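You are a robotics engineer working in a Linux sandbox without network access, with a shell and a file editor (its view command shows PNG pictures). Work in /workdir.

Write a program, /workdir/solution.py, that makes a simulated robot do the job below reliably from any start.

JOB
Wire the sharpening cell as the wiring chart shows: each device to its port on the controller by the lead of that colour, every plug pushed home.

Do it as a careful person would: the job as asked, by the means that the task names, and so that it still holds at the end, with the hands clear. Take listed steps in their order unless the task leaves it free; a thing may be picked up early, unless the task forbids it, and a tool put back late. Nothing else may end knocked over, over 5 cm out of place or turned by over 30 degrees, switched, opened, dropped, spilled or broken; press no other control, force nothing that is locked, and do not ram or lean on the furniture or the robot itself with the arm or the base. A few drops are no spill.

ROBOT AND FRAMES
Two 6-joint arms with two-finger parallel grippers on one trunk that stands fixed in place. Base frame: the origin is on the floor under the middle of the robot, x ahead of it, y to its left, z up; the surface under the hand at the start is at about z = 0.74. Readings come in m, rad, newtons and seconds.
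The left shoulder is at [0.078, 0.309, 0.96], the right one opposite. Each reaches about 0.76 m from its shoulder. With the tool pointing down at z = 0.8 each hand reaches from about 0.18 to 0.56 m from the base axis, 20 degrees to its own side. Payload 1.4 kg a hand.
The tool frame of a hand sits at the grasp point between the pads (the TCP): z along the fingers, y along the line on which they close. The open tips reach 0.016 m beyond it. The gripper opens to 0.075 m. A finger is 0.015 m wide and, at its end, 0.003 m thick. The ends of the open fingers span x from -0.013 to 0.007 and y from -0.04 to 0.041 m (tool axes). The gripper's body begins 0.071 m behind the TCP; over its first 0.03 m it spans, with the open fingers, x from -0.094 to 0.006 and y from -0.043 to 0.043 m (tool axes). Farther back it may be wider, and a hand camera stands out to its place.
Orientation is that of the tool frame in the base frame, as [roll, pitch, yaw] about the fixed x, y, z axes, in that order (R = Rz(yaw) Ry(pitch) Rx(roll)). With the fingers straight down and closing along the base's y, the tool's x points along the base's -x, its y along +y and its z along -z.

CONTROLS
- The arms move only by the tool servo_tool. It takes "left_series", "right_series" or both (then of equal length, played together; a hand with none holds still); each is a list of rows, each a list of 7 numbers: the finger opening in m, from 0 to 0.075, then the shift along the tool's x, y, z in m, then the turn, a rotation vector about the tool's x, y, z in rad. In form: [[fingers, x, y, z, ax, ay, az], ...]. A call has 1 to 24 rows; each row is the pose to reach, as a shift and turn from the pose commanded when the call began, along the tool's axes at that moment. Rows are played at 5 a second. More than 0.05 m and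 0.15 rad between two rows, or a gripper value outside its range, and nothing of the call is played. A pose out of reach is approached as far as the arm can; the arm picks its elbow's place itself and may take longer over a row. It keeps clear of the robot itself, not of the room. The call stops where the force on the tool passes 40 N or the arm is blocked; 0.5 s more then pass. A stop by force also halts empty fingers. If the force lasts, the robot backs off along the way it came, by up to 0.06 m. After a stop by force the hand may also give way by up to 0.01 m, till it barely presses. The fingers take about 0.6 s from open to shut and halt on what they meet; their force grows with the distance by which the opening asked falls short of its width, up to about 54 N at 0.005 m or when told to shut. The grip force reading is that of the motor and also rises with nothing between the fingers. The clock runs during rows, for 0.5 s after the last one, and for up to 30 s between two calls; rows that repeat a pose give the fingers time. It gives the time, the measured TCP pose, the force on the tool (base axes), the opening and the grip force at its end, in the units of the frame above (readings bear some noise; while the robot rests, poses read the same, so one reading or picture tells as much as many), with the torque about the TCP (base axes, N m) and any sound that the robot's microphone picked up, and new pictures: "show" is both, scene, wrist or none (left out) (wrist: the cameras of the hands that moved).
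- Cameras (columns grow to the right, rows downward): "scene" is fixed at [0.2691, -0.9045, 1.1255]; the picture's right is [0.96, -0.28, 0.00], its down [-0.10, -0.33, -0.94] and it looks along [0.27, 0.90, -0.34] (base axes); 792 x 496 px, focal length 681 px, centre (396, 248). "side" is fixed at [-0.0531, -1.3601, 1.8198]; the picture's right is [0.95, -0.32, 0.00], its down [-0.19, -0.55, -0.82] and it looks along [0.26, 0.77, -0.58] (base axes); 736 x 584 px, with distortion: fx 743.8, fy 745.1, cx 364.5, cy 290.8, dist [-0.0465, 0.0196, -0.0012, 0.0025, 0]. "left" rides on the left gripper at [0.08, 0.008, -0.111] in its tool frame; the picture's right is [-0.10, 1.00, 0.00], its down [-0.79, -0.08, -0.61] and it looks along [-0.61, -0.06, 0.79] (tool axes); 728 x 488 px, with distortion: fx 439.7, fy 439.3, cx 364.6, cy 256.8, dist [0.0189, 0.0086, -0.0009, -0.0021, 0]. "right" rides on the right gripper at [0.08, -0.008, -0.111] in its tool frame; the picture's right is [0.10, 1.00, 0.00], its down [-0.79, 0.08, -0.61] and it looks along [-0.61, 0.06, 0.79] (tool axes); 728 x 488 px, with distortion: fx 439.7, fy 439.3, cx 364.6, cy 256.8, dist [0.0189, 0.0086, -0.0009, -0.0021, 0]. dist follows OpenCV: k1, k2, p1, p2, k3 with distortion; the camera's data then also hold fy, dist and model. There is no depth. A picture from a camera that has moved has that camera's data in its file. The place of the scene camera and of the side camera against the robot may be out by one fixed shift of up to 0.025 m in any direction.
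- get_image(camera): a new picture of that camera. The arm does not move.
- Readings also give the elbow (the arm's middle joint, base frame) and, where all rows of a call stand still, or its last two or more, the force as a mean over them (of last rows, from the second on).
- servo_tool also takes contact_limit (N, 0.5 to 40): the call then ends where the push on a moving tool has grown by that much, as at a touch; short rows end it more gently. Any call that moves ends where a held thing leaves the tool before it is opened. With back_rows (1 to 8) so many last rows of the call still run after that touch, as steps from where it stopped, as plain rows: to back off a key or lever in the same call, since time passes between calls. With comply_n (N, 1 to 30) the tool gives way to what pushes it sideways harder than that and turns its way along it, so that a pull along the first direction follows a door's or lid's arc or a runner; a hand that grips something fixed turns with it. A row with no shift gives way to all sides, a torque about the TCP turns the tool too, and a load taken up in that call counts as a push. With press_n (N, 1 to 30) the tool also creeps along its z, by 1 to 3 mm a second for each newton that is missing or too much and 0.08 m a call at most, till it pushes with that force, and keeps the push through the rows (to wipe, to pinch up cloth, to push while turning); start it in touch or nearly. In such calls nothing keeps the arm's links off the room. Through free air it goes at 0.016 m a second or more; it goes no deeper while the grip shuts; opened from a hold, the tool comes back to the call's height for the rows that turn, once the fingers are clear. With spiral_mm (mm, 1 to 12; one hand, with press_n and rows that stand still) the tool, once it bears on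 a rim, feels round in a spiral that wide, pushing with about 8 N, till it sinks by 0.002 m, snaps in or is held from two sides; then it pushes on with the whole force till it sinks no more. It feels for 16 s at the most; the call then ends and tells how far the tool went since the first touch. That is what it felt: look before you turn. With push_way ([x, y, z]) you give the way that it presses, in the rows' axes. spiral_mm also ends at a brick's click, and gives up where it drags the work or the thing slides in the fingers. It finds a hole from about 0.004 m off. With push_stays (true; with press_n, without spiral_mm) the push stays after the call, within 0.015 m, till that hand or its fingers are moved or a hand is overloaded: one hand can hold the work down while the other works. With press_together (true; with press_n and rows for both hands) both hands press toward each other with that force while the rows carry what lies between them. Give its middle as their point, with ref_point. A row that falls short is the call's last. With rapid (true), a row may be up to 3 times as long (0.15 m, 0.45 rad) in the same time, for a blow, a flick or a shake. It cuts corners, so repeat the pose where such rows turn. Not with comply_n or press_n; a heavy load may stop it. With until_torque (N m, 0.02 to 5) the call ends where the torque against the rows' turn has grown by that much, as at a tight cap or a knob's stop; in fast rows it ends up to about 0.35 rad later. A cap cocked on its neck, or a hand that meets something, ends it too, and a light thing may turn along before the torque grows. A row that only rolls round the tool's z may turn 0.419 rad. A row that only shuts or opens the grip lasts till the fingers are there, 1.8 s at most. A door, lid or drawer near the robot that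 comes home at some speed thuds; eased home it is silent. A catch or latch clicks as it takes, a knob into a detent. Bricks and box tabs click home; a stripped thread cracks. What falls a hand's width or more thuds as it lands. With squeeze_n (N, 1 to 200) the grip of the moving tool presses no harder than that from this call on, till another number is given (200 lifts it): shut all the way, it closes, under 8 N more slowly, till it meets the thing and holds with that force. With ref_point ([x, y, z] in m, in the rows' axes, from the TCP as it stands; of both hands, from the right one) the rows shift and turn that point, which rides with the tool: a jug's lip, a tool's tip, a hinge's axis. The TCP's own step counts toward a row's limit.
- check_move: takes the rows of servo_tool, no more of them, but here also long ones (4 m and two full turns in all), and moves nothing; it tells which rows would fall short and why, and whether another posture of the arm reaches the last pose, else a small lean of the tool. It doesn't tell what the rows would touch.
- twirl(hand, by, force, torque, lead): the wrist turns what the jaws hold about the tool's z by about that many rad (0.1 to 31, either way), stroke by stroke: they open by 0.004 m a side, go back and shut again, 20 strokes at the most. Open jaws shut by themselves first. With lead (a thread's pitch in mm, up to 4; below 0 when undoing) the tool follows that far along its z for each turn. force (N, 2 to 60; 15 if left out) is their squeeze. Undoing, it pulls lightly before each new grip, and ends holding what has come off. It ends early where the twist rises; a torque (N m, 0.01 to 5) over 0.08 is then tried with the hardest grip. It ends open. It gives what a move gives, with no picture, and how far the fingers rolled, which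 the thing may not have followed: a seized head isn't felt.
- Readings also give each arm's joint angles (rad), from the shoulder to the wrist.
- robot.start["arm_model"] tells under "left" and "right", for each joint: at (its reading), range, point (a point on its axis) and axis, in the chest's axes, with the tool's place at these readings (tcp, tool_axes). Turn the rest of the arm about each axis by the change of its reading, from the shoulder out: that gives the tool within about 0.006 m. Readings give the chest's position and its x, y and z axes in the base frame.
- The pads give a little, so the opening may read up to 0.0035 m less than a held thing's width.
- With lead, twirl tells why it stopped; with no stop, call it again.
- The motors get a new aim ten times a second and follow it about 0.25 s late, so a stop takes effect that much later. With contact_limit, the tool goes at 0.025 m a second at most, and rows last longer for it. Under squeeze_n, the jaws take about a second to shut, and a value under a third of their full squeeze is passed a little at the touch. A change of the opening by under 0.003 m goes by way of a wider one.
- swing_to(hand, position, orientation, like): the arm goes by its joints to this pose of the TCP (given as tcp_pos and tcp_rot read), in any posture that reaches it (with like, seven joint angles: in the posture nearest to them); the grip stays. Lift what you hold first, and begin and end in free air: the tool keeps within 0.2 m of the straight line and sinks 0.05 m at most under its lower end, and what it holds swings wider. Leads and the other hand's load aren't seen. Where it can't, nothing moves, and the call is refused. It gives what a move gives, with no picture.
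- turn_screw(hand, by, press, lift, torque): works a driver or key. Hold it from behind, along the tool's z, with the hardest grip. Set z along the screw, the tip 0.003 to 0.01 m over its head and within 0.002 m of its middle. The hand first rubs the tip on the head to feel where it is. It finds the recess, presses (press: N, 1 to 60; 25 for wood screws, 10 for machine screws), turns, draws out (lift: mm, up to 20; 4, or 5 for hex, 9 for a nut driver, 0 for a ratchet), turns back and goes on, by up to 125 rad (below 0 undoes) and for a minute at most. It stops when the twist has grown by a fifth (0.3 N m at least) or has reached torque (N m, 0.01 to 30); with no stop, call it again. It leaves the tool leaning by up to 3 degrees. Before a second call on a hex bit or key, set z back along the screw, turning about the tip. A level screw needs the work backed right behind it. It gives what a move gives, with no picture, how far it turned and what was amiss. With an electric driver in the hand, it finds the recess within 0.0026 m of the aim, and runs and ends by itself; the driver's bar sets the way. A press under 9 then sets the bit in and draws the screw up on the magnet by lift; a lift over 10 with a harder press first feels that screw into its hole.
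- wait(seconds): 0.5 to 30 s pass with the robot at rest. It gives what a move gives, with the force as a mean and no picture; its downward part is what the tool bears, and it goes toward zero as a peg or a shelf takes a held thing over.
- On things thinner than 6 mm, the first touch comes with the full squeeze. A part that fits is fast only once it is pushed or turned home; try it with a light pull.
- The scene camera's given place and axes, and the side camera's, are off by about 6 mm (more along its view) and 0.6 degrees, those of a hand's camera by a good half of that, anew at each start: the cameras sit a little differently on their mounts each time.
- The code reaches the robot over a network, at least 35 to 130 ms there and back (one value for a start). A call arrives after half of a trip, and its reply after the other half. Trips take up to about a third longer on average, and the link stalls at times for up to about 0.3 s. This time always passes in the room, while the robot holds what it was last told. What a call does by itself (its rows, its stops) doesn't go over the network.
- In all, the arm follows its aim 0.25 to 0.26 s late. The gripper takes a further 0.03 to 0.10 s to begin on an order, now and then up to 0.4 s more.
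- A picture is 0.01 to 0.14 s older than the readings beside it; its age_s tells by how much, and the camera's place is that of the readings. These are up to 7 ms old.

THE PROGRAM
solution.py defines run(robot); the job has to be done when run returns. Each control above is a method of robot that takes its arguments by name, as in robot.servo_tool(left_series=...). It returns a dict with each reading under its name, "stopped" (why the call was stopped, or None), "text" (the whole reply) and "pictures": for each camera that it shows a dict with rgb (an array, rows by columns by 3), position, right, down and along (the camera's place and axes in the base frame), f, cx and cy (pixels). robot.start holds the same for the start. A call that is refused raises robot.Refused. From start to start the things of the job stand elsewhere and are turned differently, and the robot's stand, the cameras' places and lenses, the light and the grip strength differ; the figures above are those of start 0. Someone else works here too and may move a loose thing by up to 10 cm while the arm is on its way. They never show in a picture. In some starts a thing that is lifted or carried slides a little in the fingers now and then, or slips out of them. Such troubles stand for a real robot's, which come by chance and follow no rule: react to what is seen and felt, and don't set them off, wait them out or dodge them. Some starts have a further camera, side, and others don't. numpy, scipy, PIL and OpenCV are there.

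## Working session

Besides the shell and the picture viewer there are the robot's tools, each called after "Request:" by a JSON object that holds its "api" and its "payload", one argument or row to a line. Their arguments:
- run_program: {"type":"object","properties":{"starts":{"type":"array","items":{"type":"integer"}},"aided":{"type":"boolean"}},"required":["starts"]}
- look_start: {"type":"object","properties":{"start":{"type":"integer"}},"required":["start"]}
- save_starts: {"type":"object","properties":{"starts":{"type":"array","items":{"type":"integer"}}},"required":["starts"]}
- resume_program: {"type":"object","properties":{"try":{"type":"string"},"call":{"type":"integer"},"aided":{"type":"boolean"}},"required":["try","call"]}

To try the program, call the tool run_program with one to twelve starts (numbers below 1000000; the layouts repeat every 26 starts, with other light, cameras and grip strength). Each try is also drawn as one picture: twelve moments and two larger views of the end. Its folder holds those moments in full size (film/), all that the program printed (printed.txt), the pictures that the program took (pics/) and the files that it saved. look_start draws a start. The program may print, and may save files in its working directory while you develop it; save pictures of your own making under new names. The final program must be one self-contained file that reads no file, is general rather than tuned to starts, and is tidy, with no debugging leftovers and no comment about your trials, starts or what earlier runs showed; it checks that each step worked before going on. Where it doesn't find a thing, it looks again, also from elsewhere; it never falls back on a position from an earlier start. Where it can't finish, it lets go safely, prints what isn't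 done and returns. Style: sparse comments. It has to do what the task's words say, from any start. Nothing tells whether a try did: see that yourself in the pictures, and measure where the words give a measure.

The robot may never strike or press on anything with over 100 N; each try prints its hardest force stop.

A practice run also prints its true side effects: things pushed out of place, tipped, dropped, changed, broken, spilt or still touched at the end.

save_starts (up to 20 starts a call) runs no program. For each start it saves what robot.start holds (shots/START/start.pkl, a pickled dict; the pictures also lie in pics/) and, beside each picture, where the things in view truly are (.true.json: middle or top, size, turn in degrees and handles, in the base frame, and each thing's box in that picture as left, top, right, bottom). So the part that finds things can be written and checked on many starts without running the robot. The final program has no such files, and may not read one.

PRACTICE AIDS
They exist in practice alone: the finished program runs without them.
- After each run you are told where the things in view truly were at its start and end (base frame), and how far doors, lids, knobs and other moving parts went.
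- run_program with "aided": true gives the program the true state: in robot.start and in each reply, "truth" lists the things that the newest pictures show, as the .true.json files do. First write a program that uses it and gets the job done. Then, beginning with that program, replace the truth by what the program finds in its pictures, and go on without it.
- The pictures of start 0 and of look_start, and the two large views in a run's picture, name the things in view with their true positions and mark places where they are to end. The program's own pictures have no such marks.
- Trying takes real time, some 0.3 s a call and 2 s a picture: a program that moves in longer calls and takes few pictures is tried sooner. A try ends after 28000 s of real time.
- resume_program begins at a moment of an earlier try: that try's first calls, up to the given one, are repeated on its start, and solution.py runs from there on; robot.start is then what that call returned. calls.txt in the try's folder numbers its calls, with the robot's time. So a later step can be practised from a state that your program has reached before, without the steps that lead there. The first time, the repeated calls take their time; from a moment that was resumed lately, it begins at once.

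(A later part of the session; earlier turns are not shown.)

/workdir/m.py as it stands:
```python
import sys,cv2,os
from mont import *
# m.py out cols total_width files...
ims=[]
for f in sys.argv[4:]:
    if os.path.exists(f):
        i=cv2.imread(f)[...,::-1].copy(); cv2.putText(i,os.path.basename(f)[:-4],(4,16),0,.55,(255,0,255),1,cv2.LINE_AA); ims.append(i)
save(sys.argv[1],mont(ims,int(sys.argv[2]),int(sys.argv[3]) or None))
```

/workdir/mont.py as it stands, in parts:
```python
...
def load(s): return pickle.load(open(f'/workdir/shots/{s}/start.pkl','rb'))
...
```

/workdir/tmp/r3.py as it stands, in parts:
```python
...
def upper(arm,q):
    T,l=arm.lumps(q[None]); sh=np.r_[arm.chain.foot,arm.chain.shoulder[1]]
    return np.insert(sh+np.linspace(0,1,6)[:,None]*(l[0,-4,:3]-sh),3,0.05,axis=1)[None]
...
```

Request:
{"api": "run_program", "payload": {
  "starts": [1070,1073,1075,1076,1077,1078,1079,1080,1081,1082,1083,1084]
}}

```text
start 1070: the program ran to its end; ended at 2687 s after 1792 calls; force stops 1, the hardest at 44 N; side effects: none; picture: runs/049_start1070/film.png
truly, at the start (base frame, m): blue lead middle [0.632, 0.162, 0.743]; blue plug middle [0.542, 0.185, 0.745], turned -85.0 degrees; blue plug middle [0.555, 0.046, 0.745], turned -85.0 degrees; yellow lead middle [0.601, 0.022, 0.743]; yellow plug middle [0.495, 0.092, 0.746], turned -80.0 degrees; yellow plug middle [0.519, -0.046, 0.746], turned -80.0 degrees; green lead middle [0.6, -0.191, 0.745]; green plug middle [0.507, -0.137, 0.746], turned -95.0 degrees; green plug middle [0.495, -0.277, 0.746], turned -95.0 degrees; red lead middle [0.549, -0.27, 0.743]; red plug middle [0.464, -0.18, 0.746], turned -102.0 degrees; red plug middle [0.434, -0.317, 0.746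], turned -102.0 degrees
truly, at the end (base frame, m): blue lead middle [0.329, 0.116, 0.799]; blue plug middle [0.305, 0.024, 0.784], turned -179.0 degrees; blue plug middle [0.306, 0.239, 0.784], turned 0.0 degrees; yellow lead middle [0.324, -0.006, 0.826]; yellow plug middle [0.305, 0.12, 0.783], turned 19.0 degrees; yellow plug middle [0.305, -0.101, 0.782], turned -155.0 degrees; green lead middle [0.32, -0.143, 0.799]; green plug middle [0.305, -0.059, 0.782], turned 17.0 degrees; green plug middle [0.305, -0.28, 0.782], turned 160.0 degrees; red lead middle [0.275, -0.298, 0.8]; red plug middle [0.305, -0.185, 0.784], turned 10.0 degrees; red plug middle [0.305, -0.4, 0.784], turned -139.0 degrees; door lever middle [0.039, 0.572, 1.021], turned to -0.0 degrees (shut 0.0, open 40.0)
truly, parts that move: door lever turns from 0 (shut) to 40 (open) degrees: -0 at the start, -0 to -0 on the way, -0 at the end
All four leads are plugged in.

start 1073: the program ran to its end; ended at 1323 s after 930 calls; force stops 0; side effects: none; picture: runs/049_start1073/film.png
truly, at the start (base frame, m): blue lead middle [0.645, 0.294, 0.742]; blue plug middle [0.541, 0.363, 0.745], turned -89.0 degrees; blue plug middle [0.543, 0.223, 0.745], turned -89.0 degrees; yellow lead middle [0.643, 0.001, 0.744]; yellow plug middle [0.545, 0.037, 0.746], turned -87.0 degrees; yellow plug middle [0.553, -0.102, 0.746], turned -87.0 degrees; green lead middle [0.644, -0.133, 0.743]; green plug middle [0.579, -0.063, 0.746], turned -112.0 degrees; green plug middle [0.526, -0.192, 0.746], turned -112.0 degrees; red lead middle [0.706, -0.3, 0.744]; red plug middle [0.601, -0.232, 0.746], turned -88.0 degrees; red plug middle [0.605, -0.371, 0.746], turned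 -88.0 degrees
truly, at the end (base frame, m): blue lead middle [0.378, 0.17, 0.858]; blue plug middle [0.355, 0.289, 0.784], turned 0.0 degrees; blue plug middle [0.355, 0.075, 0.784], turned -180.0 degrees; yellow lead middle [0.396, 0.06, 0.805]; yellow plug middle [0.355, 0.17, 0.782], turned 60.0 degrees; yellow plug middle [0.355, -0.051, 0.782], turned -143.0 degrees; green lead middle [0.368, -0.105, 0.855]; green plug middle [0.355, -0.009, 0.782], turned -10.0 degrees; green plug middle [0.355, -0.23, 0.782], turned -130.0 degrees; red lead middle [0.396, -0.245, 0.853]; red plug middle [0.355, -0.135, 0.784], turned -20.0 degrees; red plug middle [0.355, -0.35, 0.784], turned 30.0 degrees; door lever middle [0.089, 0.622, 1.021], turned to -0.0 degrees (shut 0.0, open 40.0)
truly, parts that move: door lever turns from 0 (shut) to 40 (open) degrees: -0 at the start, -0 to -0 on the way, -0 at the end
All four leads are plugged in.

start 1075: the program ran to its end; ended at 2024 s after 1422 calls; force stops 0; side effects: none; picture: runs/049_start1075/film.png
truly, at the start (base frame, m): blue lead middle [0.711, 0.321, 0.742]; blue plug middle [0.588, 0.334, 0.745], turned -62.0 degrees; blue plug middle [0.654, 0.211, 0.745], turned -62.0 degrees; yellow lead middle [0.652, 0.005, 0.743]; yellow plug middle [0.607, 0.123, 0.746], turned -125.0 degrees; yellow plug middle [0.526, 0.009, 0.746], turned -126.0 degrees; green lead middle [0.714, -0.12, 0.744]; green plug middle [0.621, -0.034, 0.746], turned -86.0 degrees; green plug middle [0.631, -0.174, 0.746], turned -86.0 degrees; red lead middle [0.664, -0.252, 0.743]; red plug middle [0.545, -0.218, 0.746], turned -72.0 degrees; red plug middle [0.588, -0.351, 0.746], turned -72.0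 degrees
truly, at the end (base frame, m): blue lead middle [0.399, 0.172, 0.797]; blue plug middle [0.405, 0.29, 0.784], turned 0.0 degrees; blue plug middle [0.406, 0.075, 0.785], turned -179.0 degrees; yellow lead middle [0.439, 0.056, 0.781]; yellow plug middle [0.405, 0.17, 0.782], turned -10.0 degrees; yellow plug middle [0.405, -0.051, 0.782], turned 110.0 degrees; green lead middle [0.399, -0.128, 0.809]; green plug middle [0.405, -0.01, 0.782], turned 21.0 degrees; green plug middle [0.405, -0.23, 0.782], turned -72.0 degrees; red lead middle [0.456, -0.254, 0.827]; red plug middle [0.405, -0.35, 0.784], turned 180.0 degrees; red plug middle [0.405, -0.136, 0.784], turned -100.0 degrees; door lever middle [0.139, 0.622, 1.021], turned to -0.0 degrees (shut 0.0, open 40.0)
truly, parts that move: door lever turns from 0 (shut) to 40 (open) degrees: -0 at the start, -0 to -0 on the way, -0 at the end
All four leads are plugged in.

start 1076: the program ran to its end; ended at 2347 s after 1524 calls; force stops 0; side effects: none; picture: runs/049_start1076/film.png
truly, at the start (base frame, m): blue lead middle [0.646, 0.191, 0.742]; blue plug middle [0.577, 0.295, 0.745], turned -112.0 degrees; blue plug middle [0.524, 0.165, 0.745], turned -112.0 degrees; yellow lead middle [0.69, 0.05, 0.744]; yellow plug middle [0.597, 0.094, 0.746], turned -92.0 degrees; yellow plug middle [0.592, -0.046, 0.746], turned -92.0 degrees; green lead middle [0.65, -0.046, 0.743]; green plug middle [0.544, 0.022, 0.746], turned -89.0 degrees; green plug middle [0.546, -0.118, 0.746], turned -89.0 degrees; red lead middle [0.669, -0.202, 0.743]; red plug middle [0.545, -0.203, 0.746], turned -55.0 degrees; red plug middle [0.625, -0.318, 0.746], turned -55.0 degrees
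truly, at the end (base frame, m): blue lead middle [0.437, 0.226, 0.85]; blue plug middle [0.405, 0.34, 0.784], turned -180.0 degrees; blue plug middle [0.405, 0.125, 0.784], turned -178.0 degrees; yellow lead middle [0.392, 0.12, 0.807]; yellow plug middle [0.405, 0.22, 0.782], turned -89.0 degrees; yellow plug middle [0.405, -0.001, 0.782], turned -142.0 degrees; green lead middle [0.445, -0.056, 0.795]; green plug middle [0.405, 0.041, 0.782], turned -50.0 degrees; green plug middle [0.405, -0.18, 0.782], turned 91.0 degrees; red lead middle [0.436, -0.199, 0.805]; red plug middle [0.405, -0.3, 0.784], turned -91.0 degrees; red plug middle [0.406, -0.086, 0.784], turned 68.0 degrees; door lever middle [0.139, 0.672, 1.021], turned to -0.0 degrees (shut 0.0, open 40.0)
truly, parts that move: door lever turns from 0 (shut) to 40 (open) degrees: -0 at the start, -0 to -0 on the way, -0 at the end; socket switch turns from -7 (shut) to 7 (open) degrees: -7 at the start, -7 to -7 on the way, -7 at the end; second socket switch turns from -7 (shut) to 7 (open) degrees: 7 at the start, 7 to 7 on the way, 7 at the end
All four leads are plugged in.

start 1077: the program ran to its end; ended at 1292 s after 881 calls; force stops 0; side effects: none; picture: runs/049_start1077/film.png
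truly, at the start (base frame, m): blue lead middle [0.626, 0.296, 0.742]; blue plug middle [0.533, 0.379, 0.745], turned -97.0 degrees; blue plug middle [0.516, 0.24, 0.745], turned -97.0 degrees; yellow lead middle [0.649, -0.018, 0.744]; yellow plug middle [0.54, 0.012, 0.746], turned -78.0 degrees; yellow plug middle [0.569, -0.125, 0.746], turned -78.0 degrees; green lead middle [0.565, -0.011, 0.743]; green plug middle [0.45, 0.042, 0.746], turned -81.0 degrees; green plug middle [0.472, -0.096, 0.746], turned -81.0 degrees; red lead middle [0.746, -0.248, 0.745]; red plug middle [0.624, -0.221, 0.746], turned -68.0 degrees; red plug middle [0.677, -0.351, 0.746], turned -68.0 degrees
truly, at the end (base frame, m): blue lead middle [0.384, 0.174, 0.864]; blue plug middle [0.355, 0.29, 0.784], turned 1.0 degrees; blue plug middle [0.355, 0.075, 0.784], turned -179.0 degrees; yellow lead middle [0.406, 0.053, 0.789]; yellow plug middle [0.355, 0.17, 0.782], turned 151.0 degrees; yellow plug middle [0.355, -0.051, 0.782], turned -147.0 degrees; green lead middle [0.384, -0.101, 0.822]; green plug middle [0.355, -0.23, 0.782], turned -49.0 degrees; green plug middle [0.355, -0.009, 0.782], turned -180.0 degrees; red lead middle [0.403, -0.252, 0.8]; red plug middle [0.355, -0.135, 0.784], turned -10.0 degrees; red plug middle [0.355, -0.35, 0.784], turned 179.0 degrees; door lever middle [0.089, 0.622, 1.021], turned to -0.0 degrees (shut 0.0, open 40.0)
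truly, parts that move: door lever turns from 0 (shut) to 40 (open) degrees: -0 at the start, -0 to -0 on the way, -0 at the end; socket switch turns from -7 (shut) to 7 (open) degrees: -7 at the start, -7 to -7 on the way, -7 at the end; second socket switch turns from -7 (shut) to 7 (open) degrees: 7 at the start, 7 to 7 on the way, 7 at the end
All four leads are plugged in.

start 1078: the program ran to its end; ended at 1465 s after 1057 calls; force stops 0; side effects: none; picture: runs/049_start1078/film.png
truly, at the start (base frame, m): blue lead middle [0.723, 0.125, 0.742]; blue plug middle [0.637, 0.214, 0.745], turned -102.0 degrees; blue plug middle [0.609, 0.077, 0.745], turned -102.0 degrees; yellow lead middle [0.693, -0.033, 0.743]; yellow plug middle [0.58, 0.024, 0.746], turned -82.0 degrees; yellow plug middle [0.6, -0.114, 0.746], turned -82.0 degrees; green lead middle [0.627, -0.205, 0.743]; green plug middle [0.514, -0.148, 0.746], turned -83.0 degrees; green plug middle [0.531, -0.287, 0.746], turned -83.0 degrees; red lead middle [0.68, -0.394, 0.743]; red plug middle [0.556, -0.398, 0.746], turned -54.0 degrees; red plug middle [0.638, -0.511, 0.746], turned -54.0 degrees; door lever middle [0.139, 0.522, 1.021], turned to -0.0 degrees (shut 0.0, open 40.0)
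truly, at the end (base frame, m): blue lead middle [0.455, 0.081, 0.827]; blue plug middle [0.404, 0.19, 0.784], turned 180.0 degrees; blue plug middle [0.405, -0.025, 0.784], turned -178.0 degrees; yellow lead middle [0.447, -0.053, 0.824]; yellow plug middle [0.405, 0.07, 0.782], turned 81.0 degrees; yellow plug middle [0.405, -0.151, 0.782], turned -92.0 degrees; green lead middle [0.451, -0.222, 0.848]; green plug middle [0.405, -0.109, 0.782], turned -22.0 degrees; green plug middle [0.405, -0.33, 0.782], turned -178.0 degrees; red lead middle [0.413, -0.335, 0.81]; red plug middle [0.405, -0.235, 0.784], turned -21.0 degrees; red plug middle [0.404, -0.45, 0.784], turned -90.0 degrees; door lever middle [0.139, 0.522, 1.021], turned to -0.0 degrees (shut 0.0, open 40.0)
truly, parts that move: door lever turns from 0 (shut) to 40 (open) degrees: -0 at the start, -0 to -0 on the way, -0 at the end
All four leads are plugged in.

start 1079: the program ran to its end; ended at 1306 s after 889 calls; force stops 0; side effects: none; picture: runs/049_start1079/film.png
truly, at the start (base frame, m): blue lead middle [0.613, 0.422, 0.742]; blue plug middle [0.491, 0.445, 0.745], turned -67.0 degrees; blue plug middle [0.547, 0.317, 0.745], turned -67.0 degrees; yellow lead middle [0.695, 0.134, 0.744]; yellow plug middle [0.573, 0.142, 0.746], turned -60.0 degrees; yellow plug middle [0.642, 0.021, 0.746], turned -60.0 degrees; green lead middle [0.663, -0.015, 0.743]; green plug middle [0.57, 0.071, 0.746], turned -99.0 degrees; green plug middle [0.548, -0.068, 0.746], turned -99.0 degrees; red lead middle [0.639, -0.295, 0.743]; red plug middle [0.543, -0.217, 0.746], turned -95.0 degrees; red plug middle [0.531, -0.357, 0.746], turned -95.0 degrees; door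 lever middle [0.139, 0.672, 1.021], turned to -0.0 degrees (shut 0.0, open 40.0)
truly, at the end (base frame, m): blue lead middle [0.448, 0.248, 0.831]; blue plug middle [0.405, 0.34, 0.784], turned -180.0 degrees; blue plug middle [0.406, 0.125, 0.784], turned 2.0 degrees; yellow lead middle [0.437, 0.086, 0.817]; yellow plug middle [0.405, 0.22, 0.782], turned 79.0 degrees; yellow plug middle [0.405, -0.001, 0.782], turned -149.0 degrees; green lead middle [0.447, -0.057, 0.809]; green plug middle [0.405, 0.041, 0.782], turned -60.0 degrees; green plug middle [0.405, -0.18, 0.782], turned 89.0 degrees; red lead middle [0.436, -0.185, 0.802]; red plug middle [0.405, -0.3, 0.784], turned -90.0 degrees; red plug middle [0.405, -0.085, 0.784], turned -10.0 degrees; door lever middle [0.139, 0.672, 1.021], turned to -0.0 degrees (shut 0.0, open 40.0)
truly, parts that move: door lever turns from 0 (shut) to 40 (open) degrees: -0 at the start, -0 to -0 on the way, -0 at the end
All four leads are plugged in.

start 1080: the program ran to its end; ended at 1176 s after 776 calls; force stops 0; side effects: none; picture: runs/049_start1080/film.png
truly, at the start (base frame, m): blue lead middle [0.713, 0.153, 0.742]; blue plug middle [0.607, 0.219, 0.745], turned -87.0 degrees; blue plug middle [0.614, 0.079, 0.745], turned -87.0 degrees; yellow lead middle [0.711, -0.147, 0.745]; yellow plug middle [0.613, -0.067, 0.746], turned -95.0 degrees; yellow plug middle [0.6, -0.207, 0.746], turned -95.0 degrees; green lead middle [0.67, -0.168, 0.743]; green plug middle [0.556, -0.115, 0.746], turned -81.0 degrees; green plug middle [0.578, -0.254, 0.746], turned -81.0 degrees; red lead middle [0.73, -0.449, 0.743]; red plug middle [0.672, -0.339, 0.746], turned -118.0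 degrees; red plug middle [0.606, -0.463, 0.746], turned -118.0 degrees
truly, at the end (base frame, m): blue lead middle [0.437, 0.065, 0.835]; blue plug middle [0.404, 0.19, 0.784], turned 179.0 degrees; blue plug middle [0.405, -0.025, 0.784], turned -180.0 degrees; yellow lead middle [0.44, -0.059, 0.824]; yellow plug middle [0.405, 0.07, 0.782], turned 61.0 degrees; yellow plug middle [0.405, -0.151, 0.782], turned -91.0 degrees; green lead middle [0.452, -0.22, 0.846]; green plug middle [0.405, -0.109, 0.782], turned -12.0 degrees; green plug middle [0.405, -0.33, 0.782], turned -179.0 degrees; red lead middle [0.433, -0.337, 0.857]; red plug middle [0.405, -0.45, 0.784], turned -179.0 degrees; red plug middle [0.405, -0.235, 0.784], turned 160.0 degrees; door lever middle [0.139, 0.522, 1.021], turned to -0.0 degrees (shut 0.0, open 40.0)
truly, parts that move: door lever turns from 0 (shut) to 40 (open) degrees: -0 at the start, -0 to -0 on the way, -0 at the end
All four leads are plugged in.

start 1081: the program ran to its end; ended at 1169 s after 825 calls; force stops 0; side effects: none; picture: runs/049_start1081/film.png
truly, at the start (base frame, m): blue lead middle [0.713, 0.139, 0.744]; blue plug middle [0.616, 0.217, 0.745], turned -94.0 degrees; blue plug middle [0.606, 0.077, 0.745], turned -94.0 degrees; yellow lead middle [0.625, 0.077, 0.744]; yellow plug middle [0.511, 0.13, 0.746], turned -81.0 degrees; yellow plug middle [0.533, -0.008, 0.746], turned -80.0 degrees; green lead middle [0.622, -0.024, 0.743]; green plug middle [0.537, 0.069, 0.746], turned -104.0 degrees; green plug middle [0.503, -0.067, 0.746], turned -104.0 degrees; red lead middle [0.722, -0.336, 0.743]; red plug middle [0.638, -0.242, 0.746], turned -103.0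 degrees; red plug middle [0.606, -0.378, 0.746], turned -103.0 degrees
truly, at the end (base frame, m): blue lead middle [0.375, 0.174, 0.813]; blue plug middle [0.355, 0.29, 0.784], turned 1.0 degrees; blue plug middle [0.355, 0.075, 0.784], turned 180.0 degrees; yellow lead middle [0.398, 0.047, 0.826]; yellow plug middle [0.355, 0.17, 0.782], turned 89.0 degrees; yellow plug middle [0.355, -0.051, 0.782], turned -149.0 degrees; green lead middle [0.388, -0.098, 0.83]; green plug middle [0.355, -0.009, 0.782], turned -51.0 degrees; green plug middle [0.355, -0.23, 0.782], turned 141.0 degrees; red lead middle [0.398, -0.235, 0.842]; red plug middle [0.355, -0.135, 0.784], turned -20.0 degrees; red plug middle [0.355, -0.35, 0.784], turned -59.0 degrees; door lever middle [0.089, 0.622, 1.021], turned to -0.0 degrees (shut 0.0, open 40.0)
truly, parts that move: door lever turns from 0 (shut) to 40 (open) degrees: -0 at the start, -0 to -0 on the way, -0 at the end; socket switch turns from -7 (shut) to 7 (open) degrees: -7 at the start, -7 to -7 on the way, -7 at the end; second socket switch turns from -7 (shut) to 7 (open) degrees: 7 at the start, 7 to 7 on the way, 7 at the end
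All four leads are plugged in.

start 1082: the program ran to its end; ended at 1448 s after 1031 calls; force stops 0; side effects: none; picture: runs/049_start1082/film.png
truly, at the start (base frame, m): blue lead middle [0.667, 0.379, 0.742]; blue plug middle [0.561, 0.444, 0.745], turned -87.0 degrees; blue plug middle [0.568, 0.304, 0.745], turned -87.0 degrees; yellow lead middle [0.652, 0.138, 0.743]; yellow plug middle [0.529, 0.163, 0.746], turned -67.0 degrees; yellow plug middle [0.582, 0.033, 0.746], turned -66.0 degrees; green lead middle [0.659, 0.083, 0.744]; green plug middle [0.535, 0.091, 0.746], turned -61.0 degrees; green plug middle [0.603, -0.031, 0.746], turned -58.0 degrees; red lead middle [0.656, -0.147, 0.743]; red plug middle [0.535, -0.12, 0.746], turned -69.0 degrees; red plug middle [0.587, -0.25, 0.746], turned -69.0 degrees; door lever middle [0.139, 0.672, 1.021], turned to -0.0 degrees (shut 0.0, open 40.0)
truly, at the end (base frame, m): blue lead middle [0.426, 0.233, 0.796]; blue plug middle [0.404, 0.34, 0.784], turned 0.0 degrees; blue plug middle [0.405, 0.125, 0.784], turned -180.0 degrees; yellow lead middle [0.443, 0.111, 0.801]; yellow plug middle [0.405, 0.22, 0.782], turned 180.0 degrees; yellow plug middle [0.405, -0.001, 0.782], turned -169.0 degrees; green lead middle [0.454, -0.063, 0.815]; green plug middle [0.405, 0.041, 0.782], turned -110.0 degrees; green plug middle [0.405, -0.18, 0.782], turned 0.0 degrees; red lead middle [0.418, -0.189, 0.822]; red plug middle [0.405, -0.3, 0.784], turned 91.0 degrees; red plug middle [0.405, -0.086, 0.784], turned 170.0 degrees; door lever middle [0.139, 0.672, 1.021], turned to -0.0 degrees (shut 0.0, open 40.0)
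truly, parts that move: door lever turns from 0 (shut) to 40 (open) degrees: -0 at the start, -0 to -0 on the way, -0 at the end
All four leads are plugged in.

start 1083: the program ran to its end; ended at 1841 s after 1193 calls; force stops 0; side effects: none; picture: runs/049_start1083/film.png
truly, at the start (base frame, m): blue lead middle [0.72, 0.19, 0.742]; blue plug middle [0.666, 0.259, 0.745], turned -123.0 degrees; blue plug middle [0.589, 0.142, 0.745], turned -123.0 degrees; yellow lead middle [0.671, -0.041, 0.743]; yellow plug middle [0.591, 0.065, 0.747], turned -112.0 degrees; yellow plug middle [0.557, -0.069, 0.746], turned -115.0 degrees; green lead middle [0.673, -0.014, 0.744]; green plug middle [0.545, -0.001, 0.746], turned -64.0 degrees; green plug middle [0.608, -0.116, 0.746], turned -66.0 degrees; red lead middle [0.703, -0.305, 0.743]; red plug middle [0.605, -0.23, 0.746], turned -93.0 degrees; red plug middle [0.597, -0.369, 0.746], turned -93.0 degrees
truly, at the end (base frame, m): blue lead middle [0.424, 0.128, 0.803]; blue plug middle [0.404, 0.025, 0.784], turned -180.0 degrees; blue plug middle [0.405, 0.24, 0.784], turned -2.0 degrees; yellow lead middle [0.423, 0.021, 0.807]; yellow plug middle [0.405, 0.12, 0.782], turned -90.0 degrees; yellow plug middle [0.405, -0.101, 0.782], turned -39.0 degrees; green lead middle [0.456, -0.16, 0.831]; green plug middle [0.405, -0.059, 0.782], turned -11.0 degrees; green plug middle [0.405, -0.28, 0.782], turned 91.0 degrees; red lead middle [0.448, -0.28, 0.846]; red plug middle [0.405, -0.185, 0.784], turned -40.0 degrees; red plug middle [0.405, -0.4, 0.784], turned 1.0 degrees
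truly, parts that move: door lever turns from 0 (shut) to 40 (open) degrees: -0 at the start, -0 to -0 on the way, -0 at the end
All four leads are plugged in.

start 1084: the program ran to its end; ended at 1737 s after 1130 calls; force stops 0; side effects: none; picture: runs/049_start1084/film.png
truly, at the start (base frame, m): blue lead middle [0.647, 0.319, 0.742]; blue plug middle [0.556, 0.403, 0.745], turned -99.0 degrees; blue plug middle [0.535, 0.265, 0.745], turned -99.0 degrees; yellow lead middle [0.705, 0.058, 0.744]; yellow plug middle [0.646, 0.116, 0.746], turned -113.0 degrees; yellow plug middle [0.59, -0.012, 0.746], turned -113.0 degrees; green lead middle [0.68, -0.183, 0.743]; green plug middle [0.634, -0.066, 0.746], turned -125.0 degrees; green plug middle [0.554, -0.18, 0.746], turned -125.0 degrees; red lead middle [0.69, -0.35, 0.743]; red plug middle [0.605, -0.26, 0.746], turned -103.0 degrees; red plug middle [0.574, -0.396, 0.746], turned -103.0 degrees
truly, at the end (base frame, m): blue lead middle [0.442, 0.163, 0.802]; blue plug middle [0.405, 0.29, 0.784], turned 0.0 degrees; blue plug middle [0.405, 0.074, 0.784], turned -179.0 degrees; yellow lead middle [0.4, 0.077, 0.826]; yellow plug middle [0.405, 0.169, 0.782], turned 22.0 degrees; yellow plug middle [0.405, -0.051, 0.782], turned 102.0 degrees; green lead middle [0.42, -0.127, 0.806]; green plug middle [0.405, -0.23, 0.782], turned -179.0 degrees; green plug middle [0.405, -0.009, 0.782], turned -145.0 degrees; red lead middle [0.396, -0.252, 0.811]; red plug middle [0.405, -0.35, 0.784], turned -180.0 degrees; red plug middle [0.405, -0.135, 0.784], turned -11.0 degrees
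truly, parts that move: door lever turns from 0 (shut) to 40 (open) degrees: -0 at the start, -0 to -0 on the way, -0 at the end
All four leads are plugged in.
```

```bash
cd /workdir; cat > tmp/story.py <<'E'
import sys,glob,json,cv2,numpy as np
S=dict(camera=.32,sensor=.2,CAM=.105,p2=.021,p3=-.021,MOTOR=-.105,lamp=-.2,relay=-.32)
for a in sys.argv[1:]:
    run,x0,y0=a.split(','); x0,y0=float(x0),float(y0)
    calls=[int(l.split()[0]) for l in open(f'runs/{run}/calls.txt') if 'get_image' in l]
    files=sorted((f for f in glob.glob(f'runs/{run}/pics/*.png') if '/000_' not in f),key=lambda f:int(f.split('/')[-1].split('_')[0]))
    out=[]; last=None
    for c,f in zip(calls,files):
        j=json.load(open(f[:-4]+'.json')); h=f.split('_')[-1][0].upper()
        p=np.array(j['position'])+.1366*np.array(j['along'])
        hsv=cv2.cvtColor(cv2.imread(f)[195:250,345:405],cv2.COLOR_BGR2HSV).reshape(-1,3).astype(int)
        v=hsv[(hsv[:,1]>170)&(hsv[:,2]>35),0]
        n=dict(r=((v<9)|(v>170)).sum(),y=((v>12)&(v<32)).sum(),g=((v>40)&(v<85)).sum(),b=((v>95)&(v<130)).sum()); k=max(n,key=n.get); k=k if n[k]>500 else ''
        s=min(S,key=lambda s:abs(S[s]+y0-p[1]))
        t=f'{h}{k}@{s}' if k and p[2]<.85 and abs(p[0]-x0)<.035 and abs(S[s]+y0-p[1])<.03 else f'{h}pick' if p[2]<.79 else f'{h}{k}' if k else '.'
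        if t!=last: out.append((f'{c}:' if '@' in t else '')+t)
        last=t
    print(run,' '.join(out),'\n')
E
python3 tmp/story.py 049_start1070,.305,-.08 049_start1075,.405,-.03 049_start1076,.405,.02 049_start1084,.405,-.03; grep swing runs/049_start1070/calls.txt | cut -d' ' -f1 | tr '\n' ' '
```

```text
049_start1070 . Rpick . Lb . Lg . Lg . 128:Lg@p2 . Rpick Rg . Lg . Rpick Ry . Ly 312:Ly@p3 . Rpick Ry . Lb Ry Ly Ry Ly Ry . Rpick Ry Ly Ry Ly . Ry Ly Ry . Rpick Ry . Ly 593:Ly@sensor . Rb . Ry Rb . Rpick . Lb 809:Lb@CAM . Ly Lpick . Rpick . Rpick Rb Lb 1100:Lb@camera . Rpick Rr Lr Rr 1249:Rr@MOTOR . Rpick . Rr . Lr . Rr 1344:Rr@relay . Ly 1417:Ly@CAM . Ry 1460:Ry@CAM . Lpick Lb . Lb . 1636:Ly@CAM . 

049_start1075 . Lpick . Rb . Rb 86:Rb@CAM . Lpick . Lb . Rb . Lb . Rpick . Lr 277:Lr@MOTOR . Ry . Rpick Rr . Lr Rr 429:Rr@relay . Rpick . Lg . Lb Lg . 556:Lg@p2 . Rpick Rg Lg . Lpick Ly Ry 864:Ry@p3 . Lpick Ly . Ry Ly Ry Ly 987:Ly@sensor . 1079:Ry@p3 . Rg 1163:Ry@p3 Ry 1179:Ry@p3 . 1270:Ry@p3 . 1348:Ry@p3 . 

049_start1076 . Rpick Ry Ly 86:Ly@p3 . Lpick Ly . Ry Ly 196:Ly@sensor . Lpick . Lb Rg 285:Rg@p2 . Lpick . Rg 385:Rg@lamp . Lpick Lb . Rb Lb . 493:Lb@CAM . Lpick . Lb . Rb . Lb . Rpick . Rr Lr 698:Lr@MOTOR . Rr Rpick . Ry . 1027:Rr@MOTOR Rr 1040:Rr@MOTOR . Ry . Rr . 1169:Lr@MOTOR Lr Rr Lr Rr Lr Rr 1244:Rr@MOTOR . Rpick Rr . Rpick Rr . Lr . Rr Lr Rr 1466:Rr@relay . 

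049_start1084 . Rpick . Lb Lg 80:Lg@p2 . Ry Rpick Rg . Rg . 183:Rg@lamp . Lpick Ly . Ry 273:Ry@p3 . Lpick Ly Ry 374:Ry@CAM Ry 430:Ry@sensor . Ry . Lpick Lb Rb 574:Rb@CAM . Lpick . Rb Lb . Lb 671:Lb@camera . Rpick Rr Lr 770:Lr@MOTOR . Rpick Rr . Rpick Rr . Lr . Rr 932:Rr@relay . 1002:Ly@CAM . 1029:Lb@CAM 1036:Ly@CAM Ly Ry 1063:Ry@p3 . 

1427 1428 1497 1498 
```

```bash
cd /workdir && python3 - <<'E'
import glob,subprocess
run='049_start1070'
calls=[int(l.split()[0]) for l in open(f'runs/{run}/calls.txt') if 'get_image' in l]
files=sorted((f for f in glob.glob(f'runs/{run}/pics/*.png') if '/000_' not in f),key=lambda f:int(f.split('/')[-1].split('_')[0]))
Z=list(zip(calls,files)); sel=[]
for s in (1427,1497):
    i=max(i for i,(c,f) in enumerate(Z) if c<s); sel+=Z[i:i+2]
sel+=Z[-7:-3]
print([(c,f.split('/')[-1]) for c,f in sel], calls[-10:])
subprocess.run(['python3','m.py','tmp/o6.png','4','2000']+[f for _,f in sel])
E
```

```text
[(1417, '1488_left.png'), (1439, '1510_left.png'), (1482, '1554_left.png'), (1510, '1582_left.png'), (1774, '1849_left.png'), (1776, '1851_left.png'), (1780, '1855_right.png'), (1782, '1857_right.png')] [1715, 1718, 1725, 1774, 1776, 1780, 1782, 1784, 1786, 1789]
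```

View /workdir/tmp/o6.png

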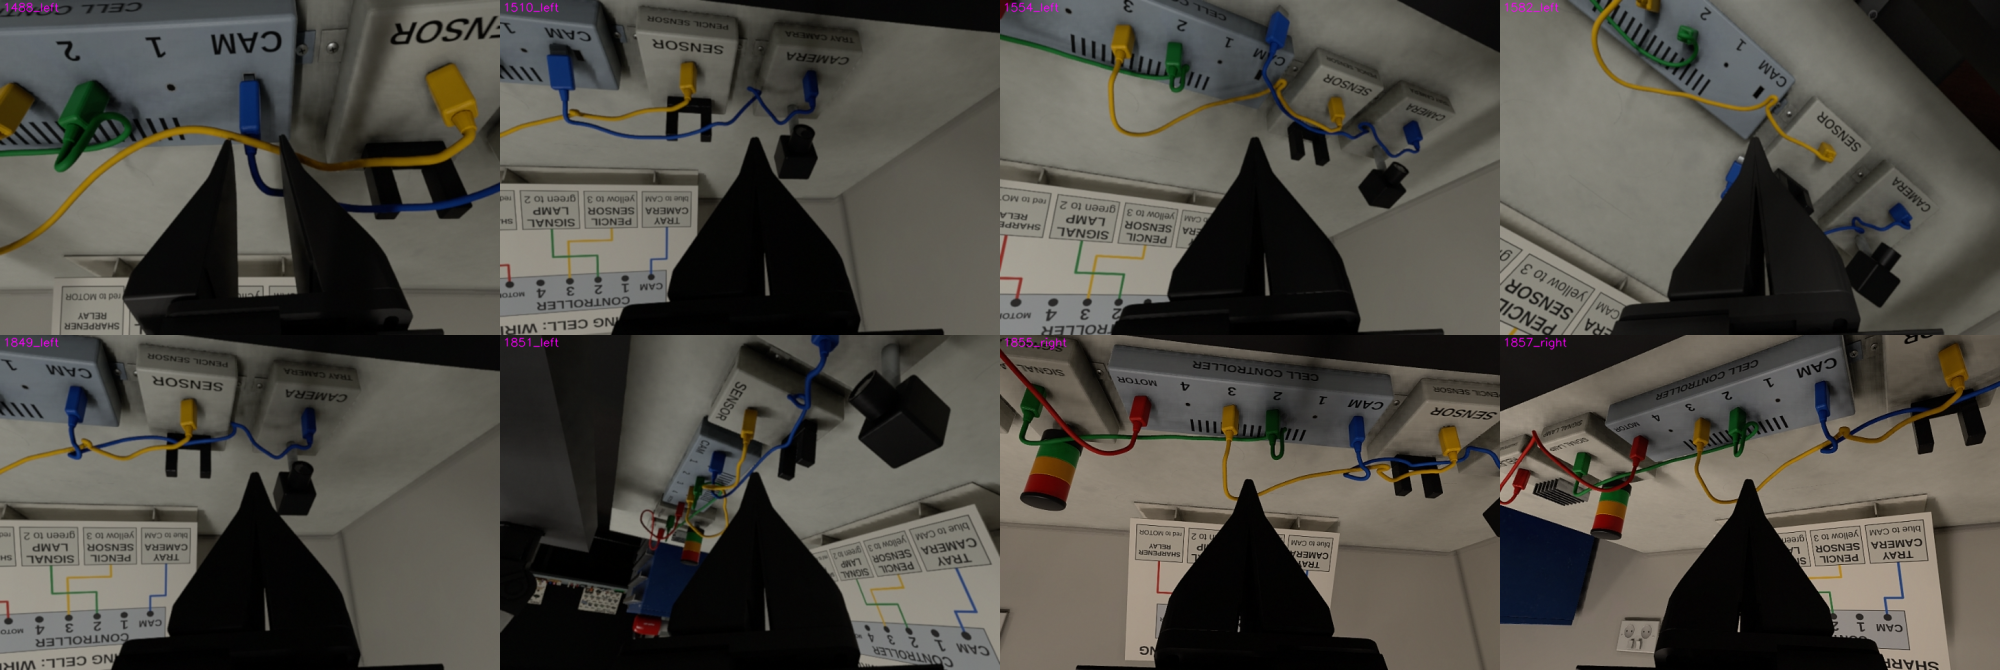

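```bash
cd /workdir && cmp solution.py old/final_049.py
```

```text
(no output)
```

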